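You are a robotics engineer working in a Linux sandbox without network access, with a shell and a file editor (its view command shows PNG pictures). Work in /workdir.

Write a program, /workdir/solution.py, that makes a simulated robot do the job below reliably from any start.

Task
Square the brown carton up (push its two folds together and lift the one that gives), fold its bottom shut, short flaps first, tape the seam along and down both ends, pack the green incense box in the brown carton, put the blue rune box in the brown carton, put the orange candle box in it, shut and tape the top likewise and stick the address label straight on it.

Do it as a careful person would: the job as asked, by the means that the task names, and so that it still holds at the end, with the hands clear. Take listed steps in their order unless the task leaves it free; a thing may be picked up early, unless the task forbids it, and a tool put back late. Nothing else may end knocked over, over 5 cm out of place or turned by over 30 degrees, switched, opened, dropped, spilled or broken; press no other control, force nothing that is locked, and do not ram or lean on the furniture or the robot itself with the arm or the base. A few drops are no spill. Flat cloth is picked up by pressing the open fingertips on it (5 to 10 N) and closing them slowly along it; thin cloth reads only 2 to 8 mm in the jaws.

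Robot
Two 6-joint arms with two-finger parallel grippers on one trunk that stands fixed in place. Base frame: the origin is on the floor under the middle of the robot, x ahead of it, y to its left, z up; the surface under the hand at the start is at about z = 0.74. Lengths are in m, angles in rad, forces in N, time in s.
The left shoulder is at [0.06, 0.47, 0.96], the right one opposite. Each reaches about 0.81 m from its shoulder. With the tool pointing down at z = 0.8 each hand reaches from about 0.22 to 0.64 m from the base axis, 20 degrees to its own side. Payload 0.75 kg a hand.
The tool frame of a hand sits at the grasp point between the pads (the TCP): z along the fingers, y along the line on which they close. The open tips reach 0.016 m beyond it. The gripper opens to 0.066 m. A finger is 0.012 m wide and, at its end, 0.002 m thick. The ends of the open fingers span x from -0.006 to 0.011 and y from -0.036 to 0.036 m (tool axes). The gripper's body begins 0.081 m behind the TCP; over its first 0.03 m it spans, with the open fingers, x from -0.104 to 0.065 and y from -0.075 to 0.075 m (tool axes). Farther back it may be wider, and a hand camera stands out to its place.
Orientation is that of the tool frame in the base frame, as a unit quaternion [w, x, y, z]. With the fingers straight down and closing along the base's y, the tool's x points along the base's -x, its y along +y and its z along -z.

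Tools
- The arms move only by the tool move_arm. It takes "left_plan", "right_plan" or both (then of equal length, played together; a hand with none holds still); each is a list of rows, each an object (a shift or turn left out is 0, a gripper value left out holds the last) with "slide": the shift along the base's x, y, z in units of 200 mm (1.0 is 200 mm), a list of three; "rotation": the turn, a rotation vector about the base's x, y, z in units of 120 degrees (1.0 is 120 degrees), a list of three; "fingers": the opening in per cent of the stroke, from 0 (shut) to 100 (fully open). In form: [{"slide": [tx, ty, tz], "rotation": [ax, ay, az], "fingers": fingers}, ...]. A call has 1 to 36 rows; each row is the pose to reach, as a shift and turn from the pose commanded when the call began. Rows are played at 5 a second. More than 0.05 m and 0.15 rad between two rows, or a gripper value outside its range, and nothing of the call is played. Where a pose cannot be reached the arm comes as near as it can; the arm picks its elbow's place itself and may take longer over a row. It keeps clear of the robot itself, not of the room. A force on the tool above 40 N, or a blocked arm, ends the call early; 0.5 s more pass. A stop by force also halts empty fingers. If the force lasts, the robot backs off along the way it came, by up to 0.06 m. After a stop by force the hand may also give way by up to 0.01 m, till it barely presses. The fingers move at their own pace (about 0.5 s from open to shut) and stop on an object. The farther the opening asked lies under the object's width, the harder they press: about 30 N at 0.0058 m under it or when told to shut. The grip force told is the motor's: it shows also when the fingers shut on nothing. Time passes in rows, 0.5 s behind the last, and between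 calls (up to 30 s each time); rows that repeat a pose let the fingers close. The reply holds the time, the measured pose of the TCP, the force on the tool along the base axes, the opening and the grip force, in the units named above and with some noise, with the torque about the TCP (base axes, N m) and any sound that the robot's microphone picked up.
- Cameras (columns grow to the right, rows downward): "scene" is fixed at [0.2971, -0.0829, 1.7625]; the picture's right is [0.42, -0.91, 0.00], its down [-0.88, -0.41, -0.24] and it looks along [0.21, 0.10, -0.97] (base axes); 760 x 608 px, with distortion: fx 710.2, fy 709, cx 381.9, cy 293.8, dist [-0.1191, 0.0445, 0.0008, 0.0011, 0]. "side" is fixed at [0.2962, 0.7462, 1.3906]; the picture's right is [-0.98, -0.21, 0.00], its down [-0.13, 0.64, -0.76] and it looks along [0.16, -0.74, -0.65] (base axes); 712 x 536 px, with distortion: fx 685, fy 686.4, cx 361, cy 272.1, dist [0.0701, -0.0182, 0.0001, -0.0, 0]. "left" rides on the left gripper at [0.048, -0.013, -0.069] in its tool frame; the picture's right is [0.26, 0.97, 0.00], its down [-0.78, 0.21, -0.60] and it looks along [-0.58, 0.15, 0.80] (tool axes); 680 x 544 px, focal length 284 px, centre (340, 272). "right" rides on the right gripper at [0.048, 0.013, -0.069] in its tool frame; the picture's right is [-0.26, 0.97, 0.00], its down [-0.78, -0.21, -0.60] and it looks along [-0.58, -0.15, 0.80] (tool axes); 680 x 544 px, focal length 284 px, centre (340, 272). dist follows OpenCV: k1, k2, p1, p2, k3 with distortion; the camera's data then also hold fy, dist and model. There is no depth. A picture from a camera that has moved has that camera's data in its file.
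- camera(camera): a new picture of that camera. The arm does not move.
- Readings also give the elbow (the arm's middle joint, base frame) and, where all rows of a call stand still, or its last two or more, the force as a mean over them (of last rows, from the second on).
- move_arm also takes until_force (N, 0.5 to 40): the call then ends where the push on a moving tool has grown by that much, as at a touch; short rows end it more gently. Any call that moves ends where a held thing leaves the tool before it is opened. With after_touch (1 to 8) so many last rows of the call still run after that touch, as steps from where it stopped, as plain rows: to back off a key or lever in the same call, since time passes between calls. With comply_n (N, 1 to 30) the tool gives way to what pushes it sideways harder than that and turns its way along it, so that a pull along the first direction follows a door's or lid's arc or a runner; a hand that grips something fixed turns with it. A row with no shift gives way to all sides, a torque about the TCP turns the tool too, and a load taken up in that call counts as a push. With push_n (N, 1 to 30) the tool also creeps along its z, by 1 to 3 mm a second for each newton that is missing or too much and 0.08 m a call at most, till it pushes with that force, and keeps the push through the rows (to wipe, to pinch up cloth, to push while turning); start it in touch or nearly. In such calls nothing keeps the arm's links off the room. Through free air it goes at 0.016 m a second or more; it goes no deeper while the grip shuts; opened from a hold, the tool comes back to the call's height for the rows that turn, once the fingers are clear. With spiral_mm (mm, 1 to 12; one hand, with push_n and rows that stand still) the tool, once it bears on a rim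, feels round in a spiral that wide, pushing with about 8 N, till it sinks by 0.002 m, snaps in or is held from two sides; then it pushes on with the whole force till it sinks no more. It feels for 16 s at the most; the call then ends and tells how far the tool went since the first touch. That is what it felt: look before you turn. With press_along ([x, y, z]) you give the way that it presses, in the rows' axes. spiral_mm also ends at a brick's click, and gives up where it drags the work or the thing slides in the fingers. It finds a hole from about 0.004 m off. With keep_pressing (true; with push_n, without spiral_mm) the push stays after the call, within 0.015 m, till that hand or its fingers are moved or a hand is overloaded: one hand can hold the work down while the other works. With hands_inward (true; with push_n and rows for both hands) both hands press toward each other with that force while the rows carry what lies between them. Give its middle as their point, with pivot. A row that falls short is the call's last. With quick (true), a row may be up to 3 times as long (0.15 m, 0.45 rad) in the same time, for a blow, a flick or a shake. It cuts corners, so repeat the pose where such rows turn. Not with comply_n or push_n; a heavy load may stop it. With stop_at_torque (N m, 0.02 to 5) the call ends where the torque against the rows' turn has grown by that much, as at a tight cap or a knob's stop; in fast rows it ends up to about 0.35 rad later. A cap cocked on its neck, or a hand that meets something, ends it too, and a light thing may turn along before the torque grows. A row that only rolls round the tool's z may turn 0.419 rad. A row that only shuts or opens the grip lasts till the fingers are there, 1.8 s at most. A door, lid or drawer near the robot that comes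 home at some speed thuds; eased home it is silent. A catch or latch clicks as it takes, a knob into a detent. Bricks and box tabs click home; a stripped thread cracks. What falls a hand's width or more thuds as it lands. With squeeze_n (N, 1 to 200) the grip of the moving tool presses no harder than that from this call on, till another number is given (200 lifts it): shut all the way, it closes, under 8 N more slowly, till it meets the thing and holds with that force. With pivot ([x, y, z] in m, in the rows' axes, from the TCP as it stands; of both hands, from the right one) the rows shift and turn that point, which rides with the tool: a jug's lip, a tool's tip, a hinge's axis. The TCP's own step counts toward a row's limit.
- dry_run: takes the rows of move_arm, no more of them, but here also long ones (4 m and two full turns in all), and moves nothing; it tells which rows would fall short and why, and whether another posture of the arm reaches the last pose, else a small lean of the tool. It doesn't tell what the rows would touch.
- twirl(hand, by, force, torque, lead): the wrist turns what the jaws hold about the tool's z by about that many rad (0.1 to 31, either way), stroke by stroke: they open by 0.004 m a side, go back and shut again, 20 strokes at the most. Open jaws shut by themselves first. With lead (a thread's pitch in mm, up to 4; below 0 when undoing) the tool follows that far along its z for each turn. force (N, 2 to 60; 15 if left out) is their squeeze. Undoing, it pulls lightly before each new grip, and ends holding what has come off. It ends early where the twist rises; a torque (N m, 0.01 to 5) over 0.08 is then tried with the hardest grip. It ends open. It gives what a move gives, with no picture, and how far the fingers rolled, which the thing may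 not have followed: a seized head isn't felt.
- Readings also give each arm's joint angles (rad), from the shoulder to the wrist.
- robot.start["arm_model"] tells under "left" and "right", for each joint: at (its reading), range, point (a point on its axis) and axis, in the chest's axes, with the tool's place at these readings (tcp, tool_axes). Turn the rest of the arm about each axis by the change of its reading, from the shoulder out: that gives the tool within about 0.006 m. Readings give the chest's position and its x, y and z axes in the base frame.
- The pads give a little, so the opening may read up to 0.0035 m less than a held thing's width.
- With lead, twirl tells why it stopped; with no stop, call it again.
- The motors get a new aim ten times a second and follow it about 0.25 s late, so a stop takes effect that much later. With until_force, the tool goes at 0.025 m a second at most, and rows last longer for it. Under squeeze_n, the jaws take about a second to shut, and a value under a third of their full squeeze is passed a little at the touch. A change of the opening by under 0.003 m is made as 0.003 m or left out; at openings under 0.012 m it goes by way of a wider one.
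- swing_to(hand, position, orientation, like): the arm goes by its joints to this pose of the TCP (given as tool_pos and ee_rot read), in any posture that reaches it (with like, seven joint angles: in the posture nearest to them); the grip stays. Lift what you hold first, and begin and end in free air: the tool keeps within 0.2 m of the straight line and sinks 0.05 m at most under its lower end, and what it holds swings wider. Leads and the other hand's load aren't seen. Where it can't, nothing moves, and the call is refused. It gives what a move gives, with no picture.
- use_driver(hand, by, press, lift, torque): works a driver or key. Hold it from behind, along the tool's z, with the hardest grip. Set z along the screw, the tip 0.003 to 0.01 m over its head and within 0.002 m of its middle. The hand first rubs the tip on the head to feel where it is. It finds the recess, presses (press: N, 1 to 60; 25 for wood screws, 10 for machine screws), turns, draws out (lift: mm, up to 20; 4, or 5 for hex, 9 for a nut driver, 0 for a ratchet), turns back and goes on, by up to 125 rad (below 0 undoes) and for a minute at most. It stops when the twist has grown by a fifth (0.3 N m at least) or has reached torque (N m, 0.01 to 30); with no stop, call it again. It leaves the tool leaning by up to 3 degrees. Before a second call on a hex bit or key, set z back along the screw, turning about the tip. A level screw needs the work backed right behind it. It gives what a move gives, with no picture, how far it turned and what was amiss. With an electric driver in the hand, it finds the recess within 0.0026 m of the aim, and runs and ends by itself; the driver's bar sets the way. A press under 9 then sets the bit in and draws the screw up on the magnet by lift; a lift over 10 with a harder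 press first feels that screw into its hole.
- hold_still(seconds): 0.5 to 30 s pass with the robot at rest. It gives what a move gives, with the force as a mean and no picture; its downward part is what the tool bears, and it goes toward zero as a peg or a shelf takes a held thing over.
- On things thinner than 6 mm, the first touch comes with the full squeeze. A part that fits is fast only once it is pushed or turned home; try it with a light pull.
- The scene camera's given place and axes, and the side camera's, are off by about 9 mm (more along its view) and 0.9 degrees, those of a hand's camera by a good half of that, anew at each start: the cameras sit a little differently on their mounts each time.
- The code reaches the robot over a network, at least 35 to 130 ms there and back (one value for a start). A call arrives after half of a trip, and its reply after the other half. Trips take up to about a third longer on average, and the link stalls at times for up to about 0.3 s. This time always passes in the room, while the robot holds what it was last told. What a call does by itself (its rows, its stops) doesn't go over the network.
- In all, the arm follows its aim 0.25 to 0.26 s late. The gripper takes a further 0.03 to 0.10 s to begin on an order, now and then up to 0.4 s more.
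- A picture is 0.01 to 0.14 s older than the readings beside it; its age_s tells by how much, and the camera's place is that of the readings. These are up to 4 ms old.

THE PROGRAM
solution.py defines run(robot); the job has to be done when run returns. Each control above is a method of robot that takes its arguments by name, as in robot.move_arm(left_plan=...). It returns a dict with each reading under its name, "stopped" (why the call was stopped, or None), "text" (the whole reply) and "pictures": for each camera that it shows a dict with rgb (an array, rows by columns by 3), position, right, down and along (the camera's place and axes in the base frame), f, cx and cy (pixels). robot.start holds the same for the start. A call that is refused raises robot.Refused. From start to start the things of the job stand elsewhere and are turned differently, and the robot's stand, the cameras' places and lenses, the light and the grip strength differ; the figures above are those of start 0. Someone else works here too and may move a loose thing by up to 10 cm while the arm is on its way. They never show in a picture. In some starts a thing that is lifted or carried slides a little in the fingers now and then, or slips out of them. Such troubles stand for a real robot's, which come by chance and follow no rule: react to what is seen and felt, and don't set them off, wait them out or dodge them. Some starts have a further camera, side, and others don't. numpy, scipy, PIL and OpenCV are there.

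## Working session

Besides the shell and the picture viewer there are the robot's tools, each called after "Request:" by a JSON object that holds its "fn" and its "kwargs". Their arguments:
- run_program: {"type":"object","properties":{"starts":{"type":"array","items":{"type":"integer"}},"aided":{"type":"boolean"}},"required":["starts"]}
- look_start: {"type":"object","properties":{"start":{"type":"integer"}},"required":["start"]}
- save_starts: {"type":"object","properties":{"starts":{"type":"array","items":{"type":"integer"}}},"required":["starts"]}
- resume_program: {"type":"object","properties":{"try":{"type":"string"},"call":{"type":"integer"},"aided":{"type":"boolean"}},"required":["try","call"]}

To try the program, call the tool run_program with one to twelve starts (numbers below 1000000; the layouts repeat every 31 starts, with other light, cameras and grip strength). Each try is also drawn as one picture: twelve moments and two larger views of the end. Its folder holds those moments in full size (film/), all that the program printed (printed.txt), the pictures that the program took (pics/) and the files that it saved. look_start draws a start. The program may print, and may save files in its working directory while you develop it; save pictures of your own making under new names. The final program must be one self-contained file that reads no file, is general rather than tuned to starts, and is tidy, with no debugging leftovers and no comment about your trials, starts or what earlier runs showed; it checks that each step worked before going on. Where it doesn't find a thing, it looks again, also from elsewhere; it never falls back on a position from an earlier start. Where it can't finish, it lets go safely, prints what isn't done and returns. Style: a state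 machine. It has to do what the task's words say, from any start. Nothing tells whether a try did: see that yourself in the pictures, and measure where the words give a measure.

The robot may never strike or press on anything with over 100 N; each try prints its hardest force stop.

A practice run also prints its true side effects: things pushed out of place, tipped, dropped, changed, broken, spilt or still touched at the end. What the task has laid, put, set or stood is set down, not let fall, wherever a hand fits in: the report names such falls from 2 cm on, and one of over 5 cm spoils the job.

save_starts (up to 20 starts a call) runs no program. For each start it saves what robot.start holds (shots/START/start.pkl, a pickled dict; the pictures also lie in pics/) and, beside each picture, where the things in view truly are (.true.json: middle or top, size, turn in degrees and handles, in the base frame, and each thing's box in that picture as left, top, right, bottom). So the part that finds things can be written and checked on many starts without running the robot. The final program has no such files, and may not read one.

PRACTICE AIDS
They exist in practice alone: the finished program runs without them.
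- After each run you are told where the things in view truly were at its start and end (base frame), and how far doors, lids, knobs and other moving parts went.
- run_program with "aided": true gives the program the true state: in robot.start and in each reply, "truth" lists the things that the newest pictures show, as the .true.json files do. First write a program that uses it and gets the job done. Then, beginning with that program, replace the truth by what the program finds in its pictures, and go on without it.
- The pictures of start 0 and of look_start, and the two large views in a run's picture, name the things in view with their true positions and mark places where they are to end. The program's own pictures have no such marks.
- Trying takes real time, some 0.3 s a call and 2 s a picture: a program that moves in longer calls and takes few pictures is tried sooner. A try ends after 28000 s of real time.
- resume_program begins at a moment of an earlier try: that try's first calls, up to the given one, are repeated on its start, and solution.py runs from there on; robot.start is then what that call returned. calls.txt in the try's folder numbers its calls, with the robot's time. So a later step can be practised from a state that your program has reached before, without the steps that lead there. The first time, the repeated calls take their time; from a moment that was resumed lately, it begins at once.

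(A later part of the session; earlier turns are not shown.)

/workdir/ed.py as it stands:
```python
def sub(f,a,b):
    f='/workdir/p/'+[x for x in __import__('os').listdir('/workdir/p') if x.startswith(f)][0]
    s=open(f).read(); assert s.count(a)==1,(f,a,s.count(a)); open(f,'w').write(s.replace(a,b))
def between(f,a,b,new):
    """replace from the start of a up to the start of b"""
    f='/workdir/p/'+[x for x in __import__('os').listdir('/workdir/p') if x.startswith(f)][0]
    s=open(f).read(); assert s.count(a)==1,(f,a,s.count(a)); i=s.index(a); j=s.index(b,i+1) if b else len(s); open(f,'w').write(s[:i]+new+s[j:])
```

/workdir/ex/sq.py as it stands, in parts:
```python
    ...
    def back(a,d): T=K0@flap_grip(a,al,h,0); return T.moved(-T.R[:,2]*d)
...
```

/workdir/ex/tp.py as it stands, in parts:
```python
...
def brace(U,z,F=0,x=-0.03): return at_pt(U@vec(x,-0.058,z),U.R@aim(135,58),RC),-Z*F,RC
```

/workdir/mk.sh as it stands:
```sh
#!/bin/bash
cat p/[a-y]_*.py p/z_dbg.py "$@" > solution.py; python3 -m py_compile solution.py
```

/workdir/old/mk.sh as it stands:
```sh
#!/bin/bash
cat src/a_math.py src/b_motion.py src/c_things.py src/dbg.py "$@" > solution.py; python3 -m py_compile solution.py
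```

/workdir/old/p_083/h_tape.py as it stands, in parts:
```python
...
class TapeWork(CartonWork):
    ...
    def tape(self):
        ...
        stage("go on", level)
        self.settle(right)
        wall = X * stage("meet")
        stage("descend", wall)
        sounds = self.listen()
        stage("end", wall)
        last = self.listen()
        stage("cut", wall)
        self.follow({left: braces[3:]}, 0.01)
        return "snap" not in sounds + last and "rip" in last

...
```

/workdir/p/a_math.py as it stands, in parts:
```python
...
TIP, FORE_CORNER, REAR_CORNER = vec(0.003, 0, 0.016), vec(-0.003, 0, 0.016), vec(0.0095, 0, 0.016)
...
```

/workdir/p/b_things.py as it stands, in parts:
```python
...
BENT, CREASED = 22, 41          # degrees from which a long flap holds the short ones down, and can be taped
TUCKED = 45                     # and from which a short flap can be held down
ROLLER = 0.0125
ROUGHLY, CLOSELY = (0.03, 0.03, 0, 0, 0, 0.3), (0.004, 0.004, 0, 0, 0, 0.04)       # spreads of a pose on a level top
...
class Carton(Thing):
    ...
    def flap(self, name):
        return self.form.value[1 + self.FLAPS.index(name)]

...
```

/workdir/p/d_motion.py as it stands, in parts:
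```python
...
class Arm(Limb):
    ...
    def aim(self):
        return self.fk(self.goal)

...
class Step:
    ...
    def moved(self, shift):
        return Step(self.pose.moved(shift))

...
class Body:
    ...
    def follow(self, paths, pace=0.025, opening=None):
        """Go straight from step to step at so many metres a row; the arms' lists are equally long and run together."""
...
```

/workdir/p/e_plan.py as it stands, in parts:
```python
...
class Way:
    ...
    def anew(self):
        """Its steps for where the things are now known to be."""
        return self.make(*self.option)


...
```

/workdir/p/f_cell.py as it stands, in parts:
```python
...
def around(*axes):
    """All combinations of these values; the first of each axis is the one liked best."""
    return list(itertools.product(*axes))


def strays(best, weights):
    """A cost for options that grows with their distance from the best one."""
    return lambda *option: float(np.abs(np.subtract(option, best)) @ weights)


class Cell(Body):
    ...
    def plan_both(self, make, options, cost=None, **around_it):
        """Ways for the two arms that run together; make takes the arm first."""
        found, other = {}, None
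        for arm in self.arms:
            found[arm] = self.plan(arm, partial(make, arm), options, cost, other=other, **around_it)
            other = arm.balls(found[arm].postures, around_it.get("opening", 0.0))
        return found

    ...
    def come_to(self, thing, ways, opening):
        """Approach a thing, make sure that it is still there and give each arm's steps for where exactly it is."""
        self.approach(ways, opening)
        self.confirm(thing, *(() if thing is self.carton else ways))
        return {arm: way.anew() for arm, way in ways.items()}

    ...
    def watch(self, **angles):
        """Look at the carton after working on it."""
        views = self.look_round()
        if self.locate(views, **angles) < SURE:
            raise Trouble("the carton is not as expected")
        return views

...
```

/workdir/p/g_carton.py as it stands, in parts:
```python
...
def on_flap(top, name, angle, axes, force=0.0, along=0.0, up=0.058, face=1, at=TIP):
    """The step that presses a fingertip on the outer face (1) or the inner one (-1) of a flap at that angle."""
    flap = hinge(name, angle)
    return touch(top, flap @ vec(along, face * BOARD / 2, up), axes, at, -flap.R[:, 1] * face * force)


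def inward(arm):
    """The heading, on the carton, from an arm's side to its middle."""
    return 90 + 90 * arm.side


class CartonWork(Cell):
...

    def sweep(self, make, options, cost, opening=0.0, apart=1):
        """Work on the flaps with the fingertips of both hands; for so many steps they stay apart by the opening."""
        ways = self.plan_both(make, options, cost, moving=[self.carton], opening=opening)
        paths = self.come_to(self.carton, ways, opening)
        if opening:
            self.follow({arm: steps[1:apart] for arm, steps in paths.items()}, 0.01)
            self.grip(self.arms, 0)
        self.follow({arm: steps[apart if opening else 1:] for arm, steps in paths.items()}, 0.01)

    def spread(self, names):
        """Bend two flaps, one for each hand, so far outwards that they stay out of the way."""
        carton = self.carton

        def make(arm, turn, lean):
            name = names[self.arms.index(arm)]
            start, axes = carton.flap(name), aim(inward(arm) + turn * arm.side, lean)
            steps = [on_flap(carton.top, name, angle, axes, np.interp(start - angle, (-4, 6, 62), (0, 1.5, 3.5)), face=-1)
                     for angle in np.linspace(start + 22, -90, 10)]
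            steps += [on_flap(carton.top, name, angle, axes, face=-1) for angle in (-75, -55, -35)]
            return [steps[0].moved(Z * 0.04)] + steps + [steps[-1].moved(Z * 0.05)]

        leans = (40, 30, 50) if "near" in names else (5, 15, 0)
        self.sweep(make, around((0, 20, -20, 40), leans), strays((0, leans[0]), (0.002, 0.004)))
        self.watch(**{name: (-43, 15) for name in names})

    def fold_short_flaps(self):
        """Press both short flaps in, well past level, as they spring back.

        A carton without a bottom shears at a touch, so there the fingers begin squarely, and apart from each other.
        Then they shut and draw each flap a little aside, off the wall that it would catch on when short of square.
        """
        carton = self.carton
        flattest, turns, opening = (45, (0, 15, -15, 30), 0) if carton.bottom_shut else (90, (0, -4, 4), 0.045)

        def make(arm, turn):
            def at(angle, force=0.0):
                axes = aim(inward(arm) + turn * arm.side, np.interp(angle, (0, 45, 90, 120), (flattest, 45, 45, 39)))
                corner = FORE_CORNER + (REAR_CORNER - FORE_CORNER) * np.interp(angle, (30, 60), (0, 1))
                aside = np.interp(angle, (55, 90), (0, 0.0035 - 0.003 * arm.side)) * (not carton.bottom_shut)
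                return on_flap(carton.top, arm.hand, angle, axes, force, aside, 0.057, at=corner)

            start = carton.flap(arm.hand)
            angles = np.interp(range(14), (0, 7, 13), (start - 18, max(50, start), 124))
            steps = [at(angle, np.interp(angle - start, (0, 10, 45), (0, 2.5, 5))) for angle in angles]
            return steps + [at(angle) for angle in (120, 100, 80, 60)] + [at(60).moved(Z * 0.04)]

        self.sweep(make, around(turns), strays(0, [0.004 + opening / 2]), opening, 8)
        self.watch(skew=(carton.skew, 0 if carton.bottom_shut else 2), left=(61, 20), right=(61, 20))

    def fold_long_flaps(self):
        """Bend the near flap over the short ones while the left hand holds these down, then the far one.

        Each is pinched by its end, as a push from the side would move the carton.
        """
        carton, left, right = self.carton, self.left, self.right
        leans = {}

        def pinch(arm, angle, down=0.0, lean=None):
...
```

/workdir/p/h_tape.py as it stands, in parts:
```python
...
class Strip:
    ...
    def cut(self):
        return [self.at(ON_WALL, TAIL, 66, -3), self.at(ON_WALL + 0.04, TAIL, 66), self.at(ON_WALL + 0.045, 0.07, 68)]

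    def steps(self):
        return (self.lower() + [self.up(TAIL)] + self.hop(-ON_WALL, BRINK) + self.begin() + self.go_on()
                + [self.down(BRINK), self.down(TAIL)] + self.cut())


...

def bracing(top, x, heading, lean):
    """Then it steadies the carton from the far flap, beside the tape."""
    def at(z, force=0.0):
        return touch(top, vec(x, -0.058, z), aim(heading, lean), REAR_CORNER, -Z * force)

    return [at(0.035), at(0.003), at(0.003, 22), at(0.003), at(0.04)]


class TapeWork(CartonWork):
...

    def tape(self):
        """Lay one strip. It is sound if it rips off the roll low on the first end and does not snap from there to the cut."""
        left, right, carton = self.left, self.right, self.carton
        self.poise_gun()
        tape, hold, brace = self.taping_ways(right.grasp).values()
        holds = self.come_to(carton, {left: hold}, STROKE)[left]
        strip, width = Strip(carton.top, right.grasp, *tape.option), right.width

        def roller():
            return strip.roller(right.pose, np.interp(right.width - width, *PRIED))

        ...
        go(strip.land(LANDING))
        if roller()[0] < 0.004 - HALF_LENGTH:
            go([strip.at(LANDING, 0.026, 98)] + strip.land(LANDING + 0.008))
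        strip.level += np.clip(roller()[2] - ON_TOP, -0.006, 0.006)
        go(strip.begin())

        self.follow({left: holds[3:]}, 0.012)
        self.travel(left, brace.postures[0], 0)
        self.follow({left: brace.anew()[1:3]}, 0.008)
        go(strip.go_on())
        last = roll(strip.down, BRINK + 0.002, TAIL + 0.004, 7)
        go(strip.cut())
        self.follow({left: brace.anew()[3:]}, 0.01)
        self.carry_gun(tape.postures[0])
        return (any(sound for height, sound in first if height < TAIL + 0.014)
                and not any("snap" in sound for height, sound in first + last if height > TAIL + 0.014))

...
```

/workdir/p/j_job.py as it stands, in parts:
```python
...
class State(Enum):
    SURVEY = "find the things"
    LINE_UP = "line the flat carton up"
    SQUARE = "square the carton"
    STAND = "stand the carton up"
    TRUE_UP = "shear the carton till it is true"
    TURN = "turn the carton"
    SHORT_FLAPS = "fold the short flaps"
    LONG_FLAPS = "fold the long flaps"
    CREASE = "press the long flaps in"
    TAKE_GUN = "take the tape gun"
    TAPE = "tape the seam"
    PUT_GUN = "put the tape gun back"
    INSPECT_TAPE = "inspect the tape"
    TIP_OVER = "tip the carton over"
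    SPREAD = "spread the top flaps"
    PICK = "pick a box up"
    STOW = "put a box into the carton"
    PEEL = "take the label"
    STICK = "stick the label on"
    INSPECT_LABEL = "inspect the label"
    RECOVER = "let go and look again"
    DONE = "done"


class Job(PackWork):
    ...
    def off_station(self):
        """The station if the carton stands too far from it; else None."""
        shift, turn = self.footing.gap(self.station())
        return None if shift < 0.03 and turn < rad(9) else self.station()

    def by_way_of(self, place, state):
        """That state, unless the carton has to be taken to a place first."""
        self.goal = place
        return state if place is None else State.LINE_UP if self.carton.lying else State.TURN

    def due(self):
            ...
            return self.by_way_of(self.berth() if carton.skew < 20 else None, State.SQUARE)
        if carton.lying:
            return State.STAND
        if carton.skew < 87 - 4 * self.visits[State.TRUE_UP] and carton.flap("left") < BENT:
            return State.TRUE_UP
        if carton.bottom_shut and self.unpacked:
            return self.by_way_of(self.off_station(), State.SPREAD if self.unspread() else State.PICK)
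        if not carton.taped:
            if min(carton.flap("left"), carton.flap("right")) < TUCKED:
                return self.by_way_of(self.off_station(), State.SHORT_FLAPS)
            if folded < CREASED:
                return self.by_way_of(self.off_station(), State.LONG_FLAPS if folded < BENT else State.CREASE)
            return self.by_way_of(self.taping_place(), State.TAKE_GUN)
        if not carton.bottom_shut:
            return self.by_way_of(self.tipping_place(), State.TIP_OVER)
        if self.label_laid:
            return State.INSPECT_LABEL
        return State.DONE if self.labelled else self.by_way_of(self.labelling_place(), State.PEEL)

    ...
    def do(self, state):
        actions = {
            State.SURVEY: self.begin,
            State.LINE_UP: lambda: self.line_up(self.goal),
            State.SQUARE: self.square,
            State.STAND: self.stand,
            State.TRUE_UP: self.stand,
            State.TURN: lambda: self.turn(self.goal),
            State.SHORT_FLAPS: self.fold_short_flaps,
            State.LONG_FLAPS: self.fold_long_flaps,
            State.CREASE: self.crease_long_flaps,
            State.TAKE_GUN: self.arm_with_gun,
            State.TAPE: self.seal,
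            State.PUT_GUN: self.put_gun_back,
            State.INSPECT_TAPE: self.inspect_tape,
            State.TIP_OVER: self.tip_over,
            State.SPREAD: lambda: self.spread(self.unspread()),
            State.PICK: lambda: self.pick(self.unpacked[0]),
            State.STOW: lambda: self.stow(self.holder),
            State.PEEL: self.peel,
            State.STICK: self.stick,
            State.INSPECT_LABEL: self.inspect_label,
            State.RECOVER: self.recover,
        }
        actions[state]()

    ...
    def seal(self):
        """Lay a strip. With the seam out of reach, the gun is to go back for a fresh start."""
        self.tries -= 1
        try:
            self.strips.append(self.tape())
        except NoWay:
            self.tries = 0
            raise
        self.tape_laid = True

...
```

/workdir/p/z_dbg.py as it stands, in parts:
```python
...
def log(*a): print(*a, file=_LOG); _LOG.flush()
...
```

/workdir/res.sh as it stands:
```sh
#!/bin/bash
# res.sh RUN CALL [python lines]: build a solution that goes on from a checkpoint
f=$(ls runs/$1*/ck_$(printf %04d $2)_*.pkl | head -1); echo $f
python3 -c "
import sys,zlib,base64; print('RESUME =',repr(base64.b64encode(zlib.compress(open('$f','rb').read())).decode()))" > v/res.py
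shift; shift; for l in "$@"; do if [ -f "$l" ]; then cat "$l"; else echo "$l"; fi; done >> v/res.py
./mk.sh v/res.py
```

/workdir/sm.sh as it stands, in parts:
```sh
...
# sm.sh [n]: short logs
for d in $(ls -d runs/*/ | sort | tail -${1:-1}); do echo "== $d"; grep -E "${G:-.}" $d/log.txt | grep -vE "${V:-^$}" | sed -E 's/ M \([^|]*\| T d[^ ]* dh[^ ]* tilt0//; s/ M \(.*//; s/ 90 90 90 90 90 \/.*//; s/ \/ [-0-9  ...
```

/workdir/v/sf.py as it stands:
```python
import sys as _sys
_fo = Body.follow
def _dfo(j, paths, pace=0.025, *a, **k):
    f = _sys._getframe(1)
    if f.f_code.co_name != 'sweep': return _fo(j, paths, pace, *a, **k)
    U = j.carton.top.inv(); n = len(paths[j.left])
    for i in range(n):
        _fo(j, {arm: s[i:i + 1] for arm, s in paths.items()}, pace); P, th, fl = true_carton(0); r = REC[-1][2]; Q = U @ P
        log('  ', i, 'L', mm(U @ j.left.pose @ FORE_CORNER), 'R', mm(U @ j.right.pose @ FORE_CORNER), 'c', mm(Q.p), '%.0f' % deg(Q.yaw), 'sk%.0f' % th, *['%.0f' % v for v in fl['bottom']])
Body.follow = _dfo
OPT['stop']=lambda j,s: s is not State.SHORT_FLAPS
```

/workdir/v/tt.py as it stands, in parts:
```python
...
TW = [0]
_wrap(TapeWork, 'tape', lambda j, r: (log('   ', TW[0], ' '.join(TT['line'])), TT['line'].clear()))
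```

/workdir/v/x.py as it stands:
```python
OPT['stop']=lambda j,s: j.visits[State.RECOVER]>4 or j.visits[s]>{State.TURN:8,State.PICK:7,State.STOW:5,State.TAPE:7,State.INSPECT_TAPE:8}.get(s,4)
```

```bash
cd /workdir && cat > br.sh <<'EOF'
#!/bin/bash
# br.sh n: one-line flow per run, plus troubles
for d in $(ls -d runs/*/ | sort | tail -${1:-1}); do echo "== $d"
awk '/^[0-9]+ [A-Z_]+/{s=$2; gsub(/_/,"",s); s=substr(s,1,5); if($2=="INSPECT_TAPE")s="it:"$3","$4; if($2=="TAPE"){s="TAPE:"; for(i=3;i<=NF&&$i!="M";i++) if($i=="OK"||$i=="FLAWED")s=s $i}; if($2=="INSPECT_LABEL")s="il:"$3" "$5" "$6; if($3=="TROUBLE")s=s"!"$1; printf "%s ", s} END{print ""}' $d/log.txt | sed -E 's/#{4,}/##/g'
grep -E "TROUBLE|STOP|Error|refused|reach|heard" $d/log.txt | sed -E 's/ M \([^|]*\| T d[^ ]* dh[^ ]* tilt0//; s/ 90 90 90 90 90 \/.*//; s/ \/ [-0-9 ]*$//' | cut -c1-${W:-200} | head -${H:-8}; grep -v "^Trouble" $d/printed.txt | tail -2 | cut -c1-200; done
EOF
chmod +x br.sh; ./br.sh 7
```

```text
== runs/103_start155/
SURVE LINEU SQUAR STAND TRUEU SHORT LONGF!151 RECOV LONGF!177 RECOV TURN LONGF!230 RECOV LONGF!260 RECOV TURN 
  #167 STOP stopped in row 6 (left hand): the force on the tool passed its limit at 42 N (the readings are from after the stop); the commanded pose is now the mea
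151 LONG_FLAPS TROUBLE #167 stopped in row 6 (left hand): the force on the tool passed its limit at 42 N (the readings are from after the stop); the commanded pose is now the measured one ['follow', '
177 LONG_FLAPS TROUBLE #207 the left hand has missed its flap ['fold_long_flaps', 'take'] cf0.76 last0.76 92 86 89 54 1
  #250 STOP stopped in row 6 (left hand): the force on the tool passed its limit at 40 N (the readings are from after the stop); the commanded pose is now the mea
230 LONG_FLAPS TROUBLE #250 stopped in row 6 (left hand): the force on the tool passed its limit at 40 N (the readings are from after the stop); the commanded pose is now the measured one ['follow', '
260 LONG_FLAPS TROUBLE #290 the left hand has missed its flap ['fold_long_flaps', 'take'] cf0.71 last0.71 M (422,-9,866) h90 90 87 87 65 3 | T d(4,-11,-0) dh-19.2 tilt4 93 76 88 23 -1
== runs/103_start156/
SURVE LINEU SQUAR STAND SHORT LONGF!127 RECOV TURN LONGF CREAS!218 RECOV TURN TAKEG TAPE:OK it:##0.55,##0.51 PUTGU TURN TIPOV STAND SPREA SPREA PICK STOW PICK STOW PICK STOW SHORT LONGF CREAS TURN TAKEG TAPE:OK it:##0.56,##0.50 PUTGU PEEL STICK il:True addre(2,31,53)0 M-0.4 
127 LONG_FLAPS TROUBLE #155 the left hand has missed its flap ['fold_long_flaps', 'take'] cf0.75 last0.75 92 87 89 63 1
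218 CREASE TROUBLE #232 the carton is not as expected ['crease_long_flaps', 'watch'] cf0.95 last0.64 M (416,5,866) h93 90 87 87 45 45 | T d(4,-2,-0) dh-5.5 tilt1 90 86 86 44 44
The job is done.
== runs/103_start157/
SURVE SQUAR STAND TRUEU SHORT LONGF!139 RECOV TURN LONGF CREAS TURN TAKEG TAPE:FLAWED it:.##.........-0.01,.....-0.03 TAPE:FLAWED it:.##........-0.01,.....-0.03 TAPE:FLAWED it:.##........-0.01,.....-0.02 PUTGU TAKEG TAPE:FLAWED it:##........-0.01,.....-0.01 TAPE:FLAWED it:##........-0.01,.....-0.01 TAPE:FLAWED it:##........-0.01,.....-0.01 PUTGU TAKEG TAPE:FLAWED it:##........-0.01,.....-0.02 
139 LONG_FLAPS TROUBLE #169 the left hand has missed its flap ['fold_long_flaps', 'take'] cf0.69 last0.69 M (422,-0,866) h91 90 87 87 65 1 | T d(-0,-13,1) dh-20.6 tilt1 93 76 89 23 -0
== runs/103_start167/
SURVE LINEU LINEU SQUAR STAND TRUEU SHORT LONGF CREAS TURN TAKEG TAPE:OK it:##0.48,##0.52 PUTGU TURN TIPOV STAND SPREA SPREA PICK STOW PICK STOW PICK!480 RECOV PICK STOW SHORT LONGF CREAS TURN TAKEG TAPE:OK it:##0.46,##0.57 PUTGU PEEL STICK il:True addre(2,-28,53)0 M0.4 
480 PICK TROUBLE #487 the orange candle box is not where it was ['pick', 'come_to', 'confirm'] last0.11 90 -43 -41 -40 -38
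  #628 swing_to was refused: it found no way there; nothing moved
The job is done.
== runs/103_start173/
SURVE LINEU SQUAR STAND TRUEU SHORT LONGF CREAS TURN TAKEG TAPE:OK it:##0.58,##0.53 PUTGU TURN TIPOV STAND SPREA SPREA PICK STOW PICK STOW PICK STOW SHORT LONGF CREAS TURN TAKEG TAPE:OK it:##0.57,##0.53 PUTGU PEEL STICK il:True addre(6,-31,53)1 M1.0 
The job is done.
== runs/103_start176/
SURVE LINEU SQUAR STAND SHORT LONGF!126 RECOV TURN LONGF!176 RECOV TURN LONGF!230 RECOV LONGF TURN 
126 LONG_FLAPS TROUBLE #153 the left hand has missed its flap ['fold_long_flaps', 'take'] cf0.73 last0.73 92 86 89 55 1
176 LONG_FLAPS TROUBLE #207 the left hand has missed its flap ['fold_long_flaps', 'take'] cf0.70 last0.70 M (421,-1,866) h91 90 87 87 65 4 | T d(13,-14,-2) dh-21.3 tilt6 93 75 88 21 -0
  #247 STOP stopped in row 6 (left hand): the force on the tool passed its limit at 40 N (the readings are from after the stop); the commanded pose is now the mea
230 LONG_FLAPS TROUBLE #247 stopped in row 6 (left hand): the force on the tool passed its limit at 40 N (the readings are from after the stop); the commanded pose is now the measured one ['follow', '
== runs/103_start179/
SURVE LINEU SQUAR STAND TRUEU SHORT LONGF!149 RECOV TURN LONGF!199 RECOV LONGF TURN LONGF!281 RECOV 
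149 LONG_FLAPS TROUBLE #176 the left hand has missed its flap ['fold_long_flaps', 'take'] cf0.72 last0.72 92 86 89 57 -1
  #219 STOP stopped in row 1 (left hand): the force on the tool passed its limit at 40 N (the readings are from after the stop); the commanded pose is now the mea
199 LONG_FLAPS TROUBLE #219 stopped in row 1 (left hand): the force on the tool passed its limit at 40 N (the readings are from after the stop); the commanded pose is now the measured one ['follow', '
  #301 STOP stopped in row 6 (left hand): the force on the tool passed its limit at 42 N (the readings are from after the stop); the commanded pose is now the mea
281 LONG_FLAPS TROUBLE #301 stopped in row 6 (left hand): the force on the tool passed its limit at 42 N (the readings are from after the stop); the commanded pose is now the measured one ['follow', '
```

```bash
cd /workdir && for d in runs/103*; do grep -E "^[0-9]+ (STAND|TRUE_UP|SHORT_FLAPS|LONG_FLAPS|CREASE)" $d/log.txt | head -5 | awk -v d=$(basename $d) '{s=$0; sub(/.*tilt[0-9]+ /,"",s); sub(/ \/.*/,"",s); printf "%s%s:%s[%s] ", (NR==1?d" ":""), $1, substr($2,1,2), s} END{if(NR)print ""}' | cut -c1-260; done; grep -E "TAPE |TAKE_GUN|heard" runs/103_start157/log.txt | cut -c1-200 | head -8
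```

```text
103_start155 93:ST[85 -8 -10 0 0] 113:TR[88 -9 -10 0 0] 135:SH[88 50 47 1 0] 151:LO[86 49 55 -1 -2] 177:LO[92 86 89 54 1] 
103_start156 92:ST[89 -8 -8 1 0] 112:SH[87 49 64 -1 -1] 127:LO[92 87 89 63 1] 178:LO[90 85 86 36 25] 218:CR[90 86 86 44 44] 
103_start157 79:ST[87 -8 -9 1 0] 101:TR[89 -8 -9 1 0] 123:SH[88 49 47 1 0] 139:LO[93 76 89 23 -0] 192:LO[90 85 86 36 24] 
103_start167 115:ST[86 -9 -10 1 0] 137:TR[86 -10 -10 1 0] 159:SH[88 66 48 1 0] 175:LO[90 85 85 34 30] 211:CR[90 86 86 44 44] 
103_start173 99:ST[86 -9 -9 1 0] 121:TR[88 -9 -9 1 0] 143:SH[87 50 63 1 -1] 159:LO[90 85 86 37 26] 194:CR[90 86 86 44 44] 
103_start176 90:ST[88 -8 -8 1 0] 112:SH[88 48 48 1 0] 126:LO[92 86 89 55 1] 176:LO[93 75 88 21 -0] 230:LO[87 51 56 -1 -1] 
103_start179 93:ST[85 -7 -9 0 0] 112:TR[89 -8 -9 0 0] 133:SH[89 49 50 0 -0] 149:LO[92 86 89 57 -1] 199:LO[88 55 56 -0 -1] 
261 TAKE_GUN cf0.84 w23.0 M (454,-69,866) h124 90 87 87 45 45 | T d(-3,1,0) dh0.2 tilt0 90 86 86 42 43 / 0 -0 -0 7
276 TAPE rg0.74/11(-2,2,-2) rg0.59/11(-2,2,-2) cf0.79 FLAWED M (454,-69,866) h124 90 90 90 90 90 | T d(-3,1,0) dh0.3 tilt0 90 90 90 90 90 / -0 -0 0 8
338 INSPECT_TAPE .#######.........-0.01 .....-0.03 M (455,-70,866) h124 90 90 90 90 90 | T d(-2,-0,0) dh0.4 tilt0 90 90 90 90 90 / -0 -0 0 8
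341 TAPE rg0.77/11(-0,3,-1) rg0.58/11(-1,2,-3) cf0.89 FLAWED M (454,-70,866) h124 90 90 90 90 90 | T d(-6,5,1) dh0.0 tilt0 90 90 90 90 90 / -0 -0 1 8
400 INSPECT_TAPE .########........-0.01 .....-0.03 M (457,-75,866) h125 90 90 90 90 90 | T d(-2,0,1) dh0.4 tilt0 90 90 90 90 90 / -0 0 1 8
403 TAPE rg0.75/11(-1,6,-3) cf0.88 FLAWED M (456,-75,866) h125 90 90 90 90 90 | T d(-6,6,1) dh-0.1 tilt0 90 90 90 90 90 / -0 0 1 8
451 INSPECT_TAPE .########........-0.01 .....-0.02 M (460,-81,866) h125 90 90 90 90 90 | T d(-2,-0,1) dh0.6 tilt0 90 90 90 90 90 / -0 1 1 8
470 TAKE_GUN cf0.91 w21.7 M (460,-81,866) h125 90 90 90 90 90 | T d(-2,-0,1) dh0.6 tilt0 90 90 90 90 90 / -0 1 0 8
```

```bash
cd /workdir && cat > e1.py <<'EOF'
from ed import *
between('g_', '    def sweep(', '    def spread(', '''    def sweep(self, make, options, cost, opening=0.0):
        """Work on the flaps with the fingertips of both hands."""
        ways = self.plan_both(make, options, cost, moving=[self.carton], opening=opening)
        self.follow({arm: steps[1:] for arm, steps in self.come_to(self.carton, ways, opening).items()}, 0.01)

''')
between('g_', '    def fold_short_flaps(', '    def fold_long_flaps(', '''    def pushing_in(self, flattest, course, back, arm, turn):
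        """Steps that push an arm's short flap through a course of angles and shifts along the crease, then back off."""
        def at(angle, along=0.0, force=0.0):
            axes = aim(inward(arm) + turn * arm.side, np.interp(angle, (0, 45, 90, 120), (flattest, 45, 45, 39)))
            corner = FORE_CORNER + (REAR_CORNER - FORE_CORNER) * np.interp(angle, (30, 60), (0, 1))
            return on_flap(self.carton.top, arm.hand, angle, axes, force, along, 0.057, at=corner)

        start = self.carton.flap(arm.hand)
        places = [(angle, 0.0) for angle in np.linspace(start - 18, course[0][0], 11)] + course[1:]
        return ([at(angle, along, np.interp(angle - start, (0, 10, 45), (0, 2.5, 5))) for angle, along in places]
                + [at(angle) for angle in back] + [at(back[-1]).moved(Z * 0.04)])

    def bend_short_flaps(self):
        """A carton without a bottom shears at a touch, so its short flaps are started squarely, with the fingers apart."""
        self.sweep(partial(self.pushing_in, 90, [(70, 0)], (60, 45, 30)), around((0, -4, 4)), strays(0, [0.025]), 0.045)
        self.watch(skew=(self.carton.skew, 4), left=(38, 20), right=(38, 20))

    def fold_short_flaps(self):
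        """Press both short flaps in, well past level, as they spring back.

        While the carton can shear, they may catch on its walls; a wiggle lets them drop between these.
        """
        carton = self.carton
        wiggle = [] if carton.bottom_shut else [(97, 0.011), (97, -0.011), (100, 0)]
        self.sweep(partial(self.pushing_in, 45, [(97, 0)] + wiggle + [(110, 0), (124, 0)], (120, 100, 80, 60)),
                   around((0, 15, -15, 30)), strays(0, [0.004]))
        self.watch(skew=(carton.skew, 0 if carton.bottom_shut else 2), left=(61, 20), right=(61, 20))

''')
sub('j_', '''    SHORT_FLAPS = "fold the short flaps"
''', '''    BEND = "bend the short flaps"
    SHORT_FLAPS = "fold the short flaps"
''')
sub('j_', '''            State.SHORT_FLAPS: self''', '''            State.BEND: self.bend_short_flaps,
            State.SHORT_FLAPS: self''')
sub('j_', '''            if min(carton.flap("left"), carton.flap("right")) < TUCKED:
                return self.by_way_of(self.off_station(), State.SHORT_FLAPS)
''', '''            tucked = min(carton.flap("left"), carton.flap("right"))
            if tucked < max(45, 58 - 4 * self.visits[State.SHORT_FLAPS]):
                loose = tucked < BENT and not carton.bottom_shut
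                return self.by_way_of(self.off_station(), State.BEND if loose else State.SHORT_FLAPS)
''')
sub('b_', "TUCKED = 45                     # and from which a short flap can be held down\n", "")
EOF
python3 e1.py; sed -i "s/OPT\['stop'\].*/OPT['stop']=lambda j,s: s in (State.CREASE, State.TURN) or j.visits[s]>2/; s/^        log('  ', i,/        if f.f_back.f_code.co_name == 'fold_short_flaps' and 7 < i < 15: log('  ', i,/" v/sf.py; ./res.sh 103_start176 112 v/sf.py
```

```text
runs/103_start176/ck_0112_SHORT_FLAPS.pkl
```

Request:
{"fn": "resume_program", "kwargs": {"try": "103_start176", "call": 112, "aided": true}}

```text
start 176: the program ran to its end; ended at 366 s after 94 calls; force stops 0; side effects: none; picture: runs/104_start176/film.png
truly, at the start (base frame, m): brown carton middle [0.459, -0.001, 0.742], turned -104.0 degrees; green incense box middle [0.598, 0.285, 0.762], turned 91.0 degrees; brown carton inside top [0.416, 0.009, 0.818], turned -104.0 degrees; blue rune box middle [0.38, -0.369, 0.765], turned -92.0 degrees; orange candle box middle [0.479, -0.35, 0.774], turned -81.0 degrees; address label middle [0.463, 0.29, 0.824], turned 88.0 degrees; brown carton left bottom flap middle [0.385, 0.053, 0.748], turned to 0.0 degrees (shut 90.0, open 0.0); brown carton front bottom flap middle [0.373, 0.02, 0.742], turned to 0.0 degrees (shut 90.0, open 0.0); brown carton back bottom flap middle [0.337, -0.125, 0.751], turned to 0.0 degrees (shut 90.0, open 0.0); label feeder middle [0.437, 0.291, 0.786], turned 88.0 degrees; brown carton left wall middle [0.468, 0.033, 0.748], turned to 2.0 degrees (shut 90.0, open 0.0); brown carton back wall middle [0.423, -0.147, 0.751], turned to 178.0 degrees (shut 90.0, open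 0.0); brown carton back top flap middle [0.509, -0.168, 0.751], turned to 0.0 degrees (shut 90.0, open 0.0); order board middle [0.498, 0.289, 0.744], turned 88.0 degrees; brown carton left top flap middle [0.55, 0.012, 0.748], turned to 0.0 degrees (shut 90.0, open 0.0); brown carton front top flap middle [0.545, -0.023, 0.742], turned to 0.0 degrees (shut 90.0, open 0.0)
truly, at the end (base frame, m): brown carton middle [0.341, 0.004, 0.866], turned -87.0 degrees; green incense box middle [0.598, 0.285, 0.762], turned 91.0 degrees; brown carton inside top [0.418, 0.008, 0.911], turned -87.0 degrees; blue rune box middle [0.38, -0.369, 0.765], turned -92.0 degrees; orange candle box middle [0.479, -0.35, 0.774], turned -81.0 degrees; address label middle [0.463, 0.29, 0.824], turned 88.0 degrees; brown carton left bottom flap middle [0.414, 0.081, 0.916], turned to 85.7 degrees (shut 90.0, open 0.0); brown carton right bottom flap middle [0.421, -0.066, 0.917], turned to 85.0 degrees (shut 90.0, open 0.0); brown carton left wall middle [0.413, 0.119, 0.866], turned to 89.6 degrees (shut 90.0, open 0.0); brown carton front bottom flap middle [0.363, 0.005, 0.948], turned to 35.4 degrees (shut 90.0, open 0.0); brown carton right wall middle [0.423, -0.104, 0.866], turned to 89.6 degrees (shut 90.0, open 0.0); brown carton back bottom flap middle [0.476, 0.01, 0.95], turned to 29.9 degrees (shut 90.0, open 0.0); label feeder middle [0.437, 0.291, 0.786], turned 88.0 degrees; brown carton left top flap middle [0.413, 0.119, 0.782], turned to 0.0 degrees (shut 90.0, open 0.0); brown carton right top flap middle [0.423, -0.104, 0.782], turned to -0.0 degrees (shut 90.0, open 0.0); brown carton back wall middle [0.495, 0.011, 0.866], turned to 90.4 degrees (shut 90.0, open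 0.0)
truly, parts that move: brown carton left bottom flap turns from 90 (shut) to 0 (open) degrees: 0 at the start, -21.9 to 129.6 on the way, 85.7 at the end; brown carton front bottom flap turns from 90 (shut) to 0 (open) degrees: 0 at the start, -4.5 to 63.7 on the way, 35.4 at the end; brown carton back bottom flap turns from 90 (shut) to 0 (open) degrees: 0 at the start, -3.5 to 64 on the way, 29.9 at the end; brown carton left wall turns from 90 (shut) to 0 (open) degrees: 2 at the start, 2 to 109.9 on the way, 89.6 at the end; brown carton back wall turns from 90 (shut) to 0 (open) degrees: 178 at the start, 70.1 to 178 on the way, 90.4 at the end; brown carton back top flap turns from 90 (shut) to 0 (open) degrees: 0 at the start, -0.7 to 3.1 on the way, 1.3 at the end; brown carton left top flap turns from 90 (shut) to 0 (open) degrees: 0 at the start, 0 to 0 on the way, 0 at the end; brown carton front top flap turns from 90 (shut) to 0 (open) degrees: 0 at the start, -1.5 to 2.3 on the way, 0.6 at the end
```

```bash
cd /workdir && cat runs/104*/log.txt | cut -c1-200
```

```text
112 BEND cf0.99 w0.94 M (420,-1,866) h90 90 34 36 1 0 | T d(3,-4,-0) dh-0.5 tilt0 89 34 35 1 0 / 0 -0 1 0
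   8 L (50,-3,10) R (-50,-2,7) c (2,2,-51) 0 sk88 88 89 1 0
   9 L (50,-7,10) R (-50,-6,6) c (2,-2,-51) -0 sk89 88 91 1 0
   10 L (49,-16,3) R (-50,7,0) c (-1,0,-51) -2 sk91 96 96 -4 -3
   11 L (50,6,-2) R (-46,-6,-4) c (1,1,-51) 1 sk87 102 100 -4 -4
   12 L (48,0,-7) R (-49,-2,-4) c (1,2,-51) 2 sk87 106 100 -2 -1
   13 L (50,-1,-15) R (-52,-2,-15) c (1,1,-51) 2 sk87 115 112 -2 -2
   14 L (56,0,-29) R (-57,-2,-28) c (1,1,-51) 2 sk87 130 125 -2 -2
137 SHORT_FLAPS cf0.89 w0.89 M (420,-3,866) h91 87 67 67 1 0 | T d(3,-4,-0) dh-0.6 tilt0 87 68 66 -2 -1 / 0 -0 0 -0
168 LONG_FLAPS cf0.73 w0.86 M (419,1,866) h92 90 87 87 35 29 | T d(2,-6,-0) dh-1.0 tilt0 90 86 85 35 30 / 0 -0 1 1
calls 206 cpu 7
```

```bash
cd /workdir && grep -hE "^[0-9]+ (TAPE|TAKE_GUN) " runs/103*/log.txt runs/096*/log.txt | sed -E 's/ M \(.*//' | tr '\n' ';' | cut -c1-2200; echo; cat v/one.py; ./res.sh 103_start157 276 v/tt.py v/one.py "TT['all']=True"
```

```text
255 TAKE_GUN cf0.91 w21.8;271 TAPE rg0.76/12(-3,1,-2) rg0.62/12(-1,2,-2) cf0.81 OK;606 TAKE_GUN cf0.92 w21.8;621 TAPE rg0.73/13(-3,3,-6) cf0.94 OK;261 TAKE_GUN cf0.84 w23.0;276 TAPE rg0.74/11(-2,2,-2) rg0.59/11(-2,2,-2) cf0.79 FLAWED;341 TAPE rg0.77/11(-0,3,-1) rg0.58/11(-1,2,-3) cf0.89 FLAWED;403 TAPE rg0.75/11(-1,6,-3) cf0.88 FLAWED;470 TAKE_GUN cf0.91 w21.7;484 TAPE rg0.79/9(-1,3,-3) cf0.87 FLAWED;542 TAPE rg0.73/9(-4,3,-3) cf0.86 FLAWED;599 TAPE rg0.76/9(-1,3,-3) cf0.88 FLAWED;669 TAKE_GUN cf0.90 w22.0;680 TAPE rg0.54/7(-2,-0,-3) cf0.88 FLAWED;240 TAKE_GUN cf0.89 w21.7;256 TAPE rg0.65/13(-1,3,1) rg0.55/12(-4,3,0) cf0.76 OK;610 TAKE_GUN cf0.92 w21.7;626 TAPE rg0.63/16(0,5,-2) cf0.88 OK;223 TAKE_GUN cf0.80 w23.0;237 TAPE rg0.74/7(-2,3,-3) rg0.61/7(-3,-0,-2) cf0.79 OK;574 TAKE_GUN cf0.78 w21.7;589 TAPE rg0.76/8(-4,4,-3) rg0.63/6(-1,1,-3) rg0.63/6(-2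,-0,-1) cf0.89 OK;189 TAKE_GUN cf0.97 w21.8;203 TAPE rg0.73/15(-1,2,-4) cf0.72 OK;526 TAKE_GUN cf0.95 w21.8;542 TAPE rg0.77/11(-3,2,-6) rg0.62/11(-2,1,-4) cf0.89 OK;244 TAKE_GUN cf0.91 w21.6;262 TAPE rg0.66/14(-3,1,-3) cf0.85 OK;594 TAKE_GUN cf0.91 w21.6;612 TAPE rg0.76/13(-4,2,-3) cf0.91 OK;193 TAKE_GUN cf0.76 w25.2;208 TAPE TROUBLE #218 the seam is out of the gun's reach ['tape', 'poise_gun', 'taping_ways'] rg0.66/-12(-4,1,-3) last0.76;242 TAKE_GUN cf0.71 w23.4;258 TAPE rg0.75/-2(-6,4,-1) rg0.60/-3(-3,2,-4) cf0.88 OK;628 TAKE_GUN cf0.72 w23.4;643 TAPE rg0.72/-3(-5,2,-4) rg0.74/-3(-3,3,-5) cf0.89 OK;

OPT['stop']=lambda j,s: j.visits[State.INSPECT_TAPE]>N0[0] if N0 else N0.append(j.visits[State.INSPECT_TAPE])
N0=[]
runs/103_start157/ck_0276_TAPE.pkl
```

Request:
{"fn": "resume_program", "kwargs": {"try": "103_start157", "call": 276, "aided": true}}

```text
start 157: the program ran to its end; ended at 610 s after 67 calls; force stops 0; side effects: order gun is still touched; order gun does not stay where it was left; picture: runs/105_start157/film.png
truly, at the start (base frame, m): brown carton middle [0.465, 0.085, 0.742], turned -90.0 degrees; green incense box middle [0.387, 0.382, 0.762], turned -86.0 degrees; brown carton inside top [0.42, 0.085, 0.818], turned -90.0 degrees; blue rune box middle [0.434, -0.542, 0.765], turned -16.0 degrees; orange candle box middle [0.438, -0.441, 0.774], turned -5.0 degrees; address label middle [0.522, 0.383, 0.824], turned -89.0 degrees; brown carton back bottom flap middle [0.376, -0.065, 0.751], turned to 0.0 degrees (shut 90.0, open 0.0); brown carton back wall middle [0.465, -0.065, 0.751], turned to 178.0 degrees (shut 90.0, open 0.0); brown carton front bottom flap middle [0.376, 0.085, 0.742], turned to 0.0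 degrees (shut 90.0, open 0.0); brown carton back top flap middle [0.554, -0.065, 0.751], turned to 0.0 degrees (shut 90.0, open 0.0); brown carton left bottom flap middle [0.38, 0.12, 0.748], turned to 0.0 degrees (shut 90.0, open 0.0); brown carton left wall middle [0.465, 0.12, 0.748], turned to 2.0 degrees (shut 90.0, open 0.0); brown carton front top flap middle [0.554, 0.085, 0.742], turned to 0.0 degrees (shut 90.0, open 0.0); brown carton left top flap middle [0.55, 0.12, 0.748], turned to 0.0 degrees (shut 90.0, open 0.0)
truly, at the end (base frame, m): brown carton middle [0.394, -0.113, 0.866], turned -56.0 degrees; green incense box middle [0.387, 0.382, 0.762], turned -86.0 degrees; brown carton inside top [0.457, -0.07, 0.911], turned -56.0 degrees; blue rune box middle [0.434, -0.542, 0.765], turned -16.0 degrees; orange candle box middle [0.438, -0.441, 0.774], turned -5.0 degrees; address label middle [0.522, 0.383, 0.824], turned -89.0 degrees; brown carton back bottom flap middle [0.489, -0.048, 0.917], turned to 90.3 degrees (shut 90.0, open 0.0); red tape gun middle [0.571, -0.245, 1.082], turned 158.0 degrees; brown carton left bottom flap middle [0.416, -0.009, 0.913], turned to 90.0 degrees (shut 90.0, open 0.0); brown carton back wall middle [0.521, -0.027, 0.866], turned to 90.1 degrees (shut 90.0, open 0.0); brown carton front bottom flap middle [0.425, -0.092, 0.917], turned to 90.0 degrees (shut 90.0, open 0.0); brown carton right bottom flap middle [0.499, -0.131, 0.913], turned to 90.0 degrees (shut 90.0, open 0.0); brown carton left wall middle [0.395, 0.023, 0.866], turned to 89.9 degrees (shut 90.0, open 0.0); brown carton right wall middle [0.52, -0.163, 0.866], turned to 89.9 degrees (shut 90.0, open 0.0); brown carton back top flap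 middle [0.516, -0.03, 0.777], turned to 7.9 degrees (shut 90.0, open 0.0); brown carton left top flap middle [0.394, 0.022, 0.781], turned to -0.1 degrees (shut 90.0, open 0.0)
truly, parts that move: brown carton back bottom flap turns from 90 (shut) to 0 (open) degrees: 0 at the start, -1.5 to 90.3 on the way, 90.3 at the end; brown carton back wall turns from 90 (shut) to 0 (open) degrees: 178 at the start, 70.9 to 178 on the way, 90.1 at the end; brown carton front bottom flap turns from 90 (shut) to 0 (open) degrees: 0 at the start, -0.8 to 90.3 on the way, 90 at the end; brown carton back top flap turns from 90 (shut) to 0 (open) degrees: 0 at the start, -0.5 to 18.5 on the way, 7.9 at the end; brown carton left bottom flap turns from 90 (shut) to 0 (open) degrees: 0 at the start, -22.2 to 98.1 on the way, 90 at the end; brown carton left wall turns from 90 (shut) to 0 (open) degrees: 2 at the start, 2 to 109.1 on the way, 89.9 at the end; brown carton front top flap turns from 90 (shut) to 0 (open) degrees: 0 at the start, -2.7 to 4.4 on the way, 0.6 at the end; brown carton left top flap turns from 90 (shut) to 0 (open) degrees: 0 at the start, -0.1 to 0 on the way, -0.1 at the end
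```

```bash
cd /workdir && cat runs/105*/log.txt | cut -c1-250
```

```text
    32 c(-2,-1) w21.7 est(-142,1,-39) true(-139,-1,-42) 1 
    17 c(-2,-1) w21.7 est(-129,-0,-53) true(-126,-1,-57) 1 
    20 c(-2,-1) w21.7 est(-126,1,-51) true(-126,2,-55) 1 
    27 c(-2,-1) w21.7 est(-126,2,-45) true(-126,1,-49) 1 r
    27 c(-2,-1) w21.7 est(-126,2,-33) true(-126,1,-39) 2 
    27 c(-2,-1) w21.7 est(-126,2,-23) true(-126,1,-26) 1 r
    27 c(-2,-1) w21.7 est(-126,2,-12) true(-127,1,-16) 1 
    27 c(-2,-1) w21.7 est(-126,2,-8) true(-127,0,-10) 1 
    35 c(-2,-1) w21.7 est(-102,-0,22) true(-107,-2,19) 1 
    37 c(-2,-1) w21.7 est(-96,1,17) true(-99,-2,15) 0 r
    41 c(-2,-1) w21.7 est(-9,1,28) true(-13,-2,28) 0 rr
    46 c(-2,-19) w21.7 est(140,1,2) true(136,15,7) -0 S
    17 c(-2,-19) w21.7 est(131,0,-4) true(127,14,-0) -0 
    20 c(-2,-19) w21.7 est(116,-5,6) true(117,12,10) -0 
    27 c(-2,-19) w21.7 est(117,-8,4) true(118,8,10) 0 r
    27 c(-2,-19) w22.0 est(118,-7,-12) true(118,8,9) 3 
    27 c(-2,-19) w22.7 est(121,-8,-29) true(119,9,9) 5 
    27 c(-2,-19) w23.8 est(125,-7,-56) true(118,10,9) 9 
    48 c(-2,-19) w21.7 est(173,1,68) true(174,28,74) 1 S
    (172, 2) -139,-42 -126,-57 -126,-55 -126,-49r -126,-39 -126,-26r -127,-16 -127,-10 -107,19 -99,15r -13,28rr 136,7S 127,-0 117,10 118,10r 118,9 119,9/5 118,9/9 174,74S
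276 TAPE rg0.76/11(-2,2,-3) rg0.57/11(-2,-0,-2) cf0.79 FLAWED M (454,-70,866) h125 90 90 90 90 90 | T d(-3,1,0) dh0.6 tilt0 90 90 90 90 90 / -0 -0 1 8
calls 343 cpu 3
```

```bash
cd /workdir && cat > e1.py <<'EOF'
from ed import *
sub('h_', "def bracing(top, x, heading, lean):", "def bracing(top, x, heading, lean, push=0.0):")
sub('h_', "at(0.003, 22)", "at(0.003, push)")
sub('h_', '''    def tape(self):
        """Lay one strip. It is sound if it rips off the roll low on the first end and does not snap from there to the cut."""
''', '''    def tape(self, push):
        """Lay one strip, while the other hand steadies the carton with that push.

        The strip is sound if it rips off the roll low on the first end and does not snap from there to the cut.
        """
''')
sub('h_', '''        self.follow({left: brace.anew()[1:3]}, 0.008)
''', '''        braces = bracing(carton.top, *brace.option, push)
        self.follow({left: braces[1:3]}, 0.008)
''')
sub('h_', "brace.anew()[3:]", "braces[3:]")
sub('j_', '''        """Lay a strip. With the seam out of reach, the gun is to go back for a fresh start."""
''', '''        """Lay a strip; every other one with less push on the carton, lest the flaps that it stands on give way.

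        With the seam out of reach, the gun is to go back for a fresh start.
        """
''')
sub('j_', "self.tape())", "self.tape(13 if len(self.strips) % 2 else 22))")
EOF
python3 e1.py; sed -i "s/_wrap(TapeWork, 'tape', lambda j, r:/_wrap(TapeWork, 'tape', lambda j, r, *a:/" p/z_dbg.py v/tt.py; ./res.sh 103_start157 276 v/tt.py v/one.py "OPT['hook']=lambda j:(j.strips.append(False),Job.run(j))"
```

```text
runs/103_start157/ck_0276_TAPE.pkl
```

Request:
{"fn": "resume_program", "kwargs": {"try": "103_start157", "call": 276, "aided": true}}

```text
start 157: the program ran to its end; ended at 604 s after 61 calls; force stops 0; side effects: order gun is still touched; order gun does not stay where it was left; picture: runs/106_start157/film.png
truly, at the start (base frame, m): brown carton middle [0.465, 0.085, 0.742], turned -90.0 degrees; green incense box middle [0.387, 0.382, 0.762], turned -86.0 degrees; brown carton inside top [0.42, 0.085, 0.818], turned -90.0 degrees; blue rune box middle [0.434, -0.542, 0.765], turned -16.0 degrees; orange candle box middle [0.438, -0.441, 0.774], turned -5.0 degrees; address label middle [0.522, 0.383, 0.824], turned -89.0 degrees; brown carton back bottom flap middle [0.376, -0.065, 0.751], turned to 0.0 degrees (shut 90.0, open 0.0); brown carton back wall middle [0.465, -0.065, 0.751], turned to 178.0 degrees (shut 90.0, open 0.0); brown carton front bottom flap middle [0.376, 0.085, 0.742], turned to 0.0 degrees (shut 90.0, open 0.0); brown carton back top flap middle [0.554, -0.065, 0.751], turned to 0.0 degrees (shut 90.0, open 0.0); brown carton left bottom flap middle [0.38, 0.12, 0.748], turned to 0.0 degrees (shut 90.0, open 0.0); brown carton left wall middle [0.465, 0.12, 0.748], turned to 2.0 degrees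 (shut 90.0, open 0.0); brown carton front top flap middle [0.554, 0.085, 0.742], turned to 0.0 degrees (shut 90.0, open 0.0); brown carton left top flap middle [0.55, 0.12, 0.748], turned to 0.0 degrees (shut 90.0, open 0.0)
truly, at the end (base frame, m): brown carton middle [0.401, -0.125, 0.866], turned -54.0 degrees; green incense box middle [0.387, 0.382, 0.762], turned -86.0 degrees; brown carton inside top [0.463, -0.079, 0.911], turned -54.0 degrees; blue rune box middle [0.434, -0.542, 0.765], turned -16.0 degrees; orange candle box middle [0.438, -0.441, 0.774], turned -5.0 degrees; address label middle [0.522, 0.383, 0.824], turned -89.0 degrees; brown carton back bottom flap middle [0.494, -0.057, 0.917], turned to 90.3 degrees (shut 90.0, open 0.0); red tape gun middle [0.572, -0.241, 1.081], turned 104.0 degrees; brown carton left bottom flap middle [0.42, -0.02, 0.913], turned to 90.0 degrees (shut 90.0, open 0.0); brown carton back wall middle [0.525, -0.035, 0.866], turned to 90.2 degrees (shut 90.0, open 0.0); brown carton front bottom flap middle [0.432, -0.102, 0.917], turned to 90.2 degrees (shut 90.0, open 0.0); brown carton right bottom flap middle [0.506, -0.139, 0.913], turned to 90.0 degrees (shut 90.0, open 0.0); brown carton left wall middle [0.397, 0.011, 0.866], turned to 89.8 degrees (shut 90.0, open 0.0); brown carton right wall middle [0.529, -0.17, 0.866], turned to 89.8 degrees (shut 90.0, open 0.0); brown carton back top flap middle [0.521, -0.038, 0.778], turned to 7.6 degrees (shut 90.0, open 0.0); brown carton left top flap middle [0.397, 0.011, 0.781], turned to 0.0 degrees (shut 90.0, open 0.0)
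truly, parts that move: brown carton back bottom flap turns from 90 (shut) to 0 (open) degrees: 0 at the start, 0 to 90.3 on the way, 90.3 at the end; brown carton back wall turns from 90 (shut) to 0 (open) degrees: 178 at the start, 90.2 to 178 on the way, 90.2 at the end; brown carton front bottom flap turns from 90 (shut) to 0 (open) degrees: 0 at the start, 0 to 90.3 on the way, 90.2 at the end; brown carton back top flap turns from 90 (shut) to 0 (open) degrees: 0 at the start, 0 to 12.3 on the way, 7.6 at the end; brown carton left bottom flap turns from 90 (shut) to 0 (open) degrees: 0 at the start, 0 to 90 on the way, 90 at the end; brown carton left wall turns from 90 (shut) to 0 (open) degrees: 2 at the start, 2 to 89.8 on the way, 89.8 at the end; brown carton front top flap turns from 90 (shut) to 0 (open) degrees: 0 at the start, -0.3 to 0.5 on the way, 0.5 at the end; brown carton left top flap turns from 90 (shut) to 0 (open) degrees: 0 at the start, 0 to 0 on the way, 0 at the end
```

```bash
cd /workdir && cat runs/106*/log.txt | cut -c1-250
```

```text
    (172, 2) -144,-40 -127,-50 -126,-52 -126,-44r -126,-32 -126,-22 -126,-10r -103,24 -94,15r -6,27rr 141,-2rrrr 127,-14r 126,-13 127,-19 126,-28r 126,-37 126,-45r 189,59S
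276 TAPE rg0.73/11(-2,3,-3) rg0.61/11(-3,2,-2) cf0.77 OK M (454,-69,866) h124 90 90 90 90 90 | T d(-9,10,0) dh-1.6 tilt0 90 90 90 90 90 / 0 -0 0 8
calls 337 cpu 3
```

```bash
cd /workdir && ./mk.sh v/x.py
```

```text
(no output)
```

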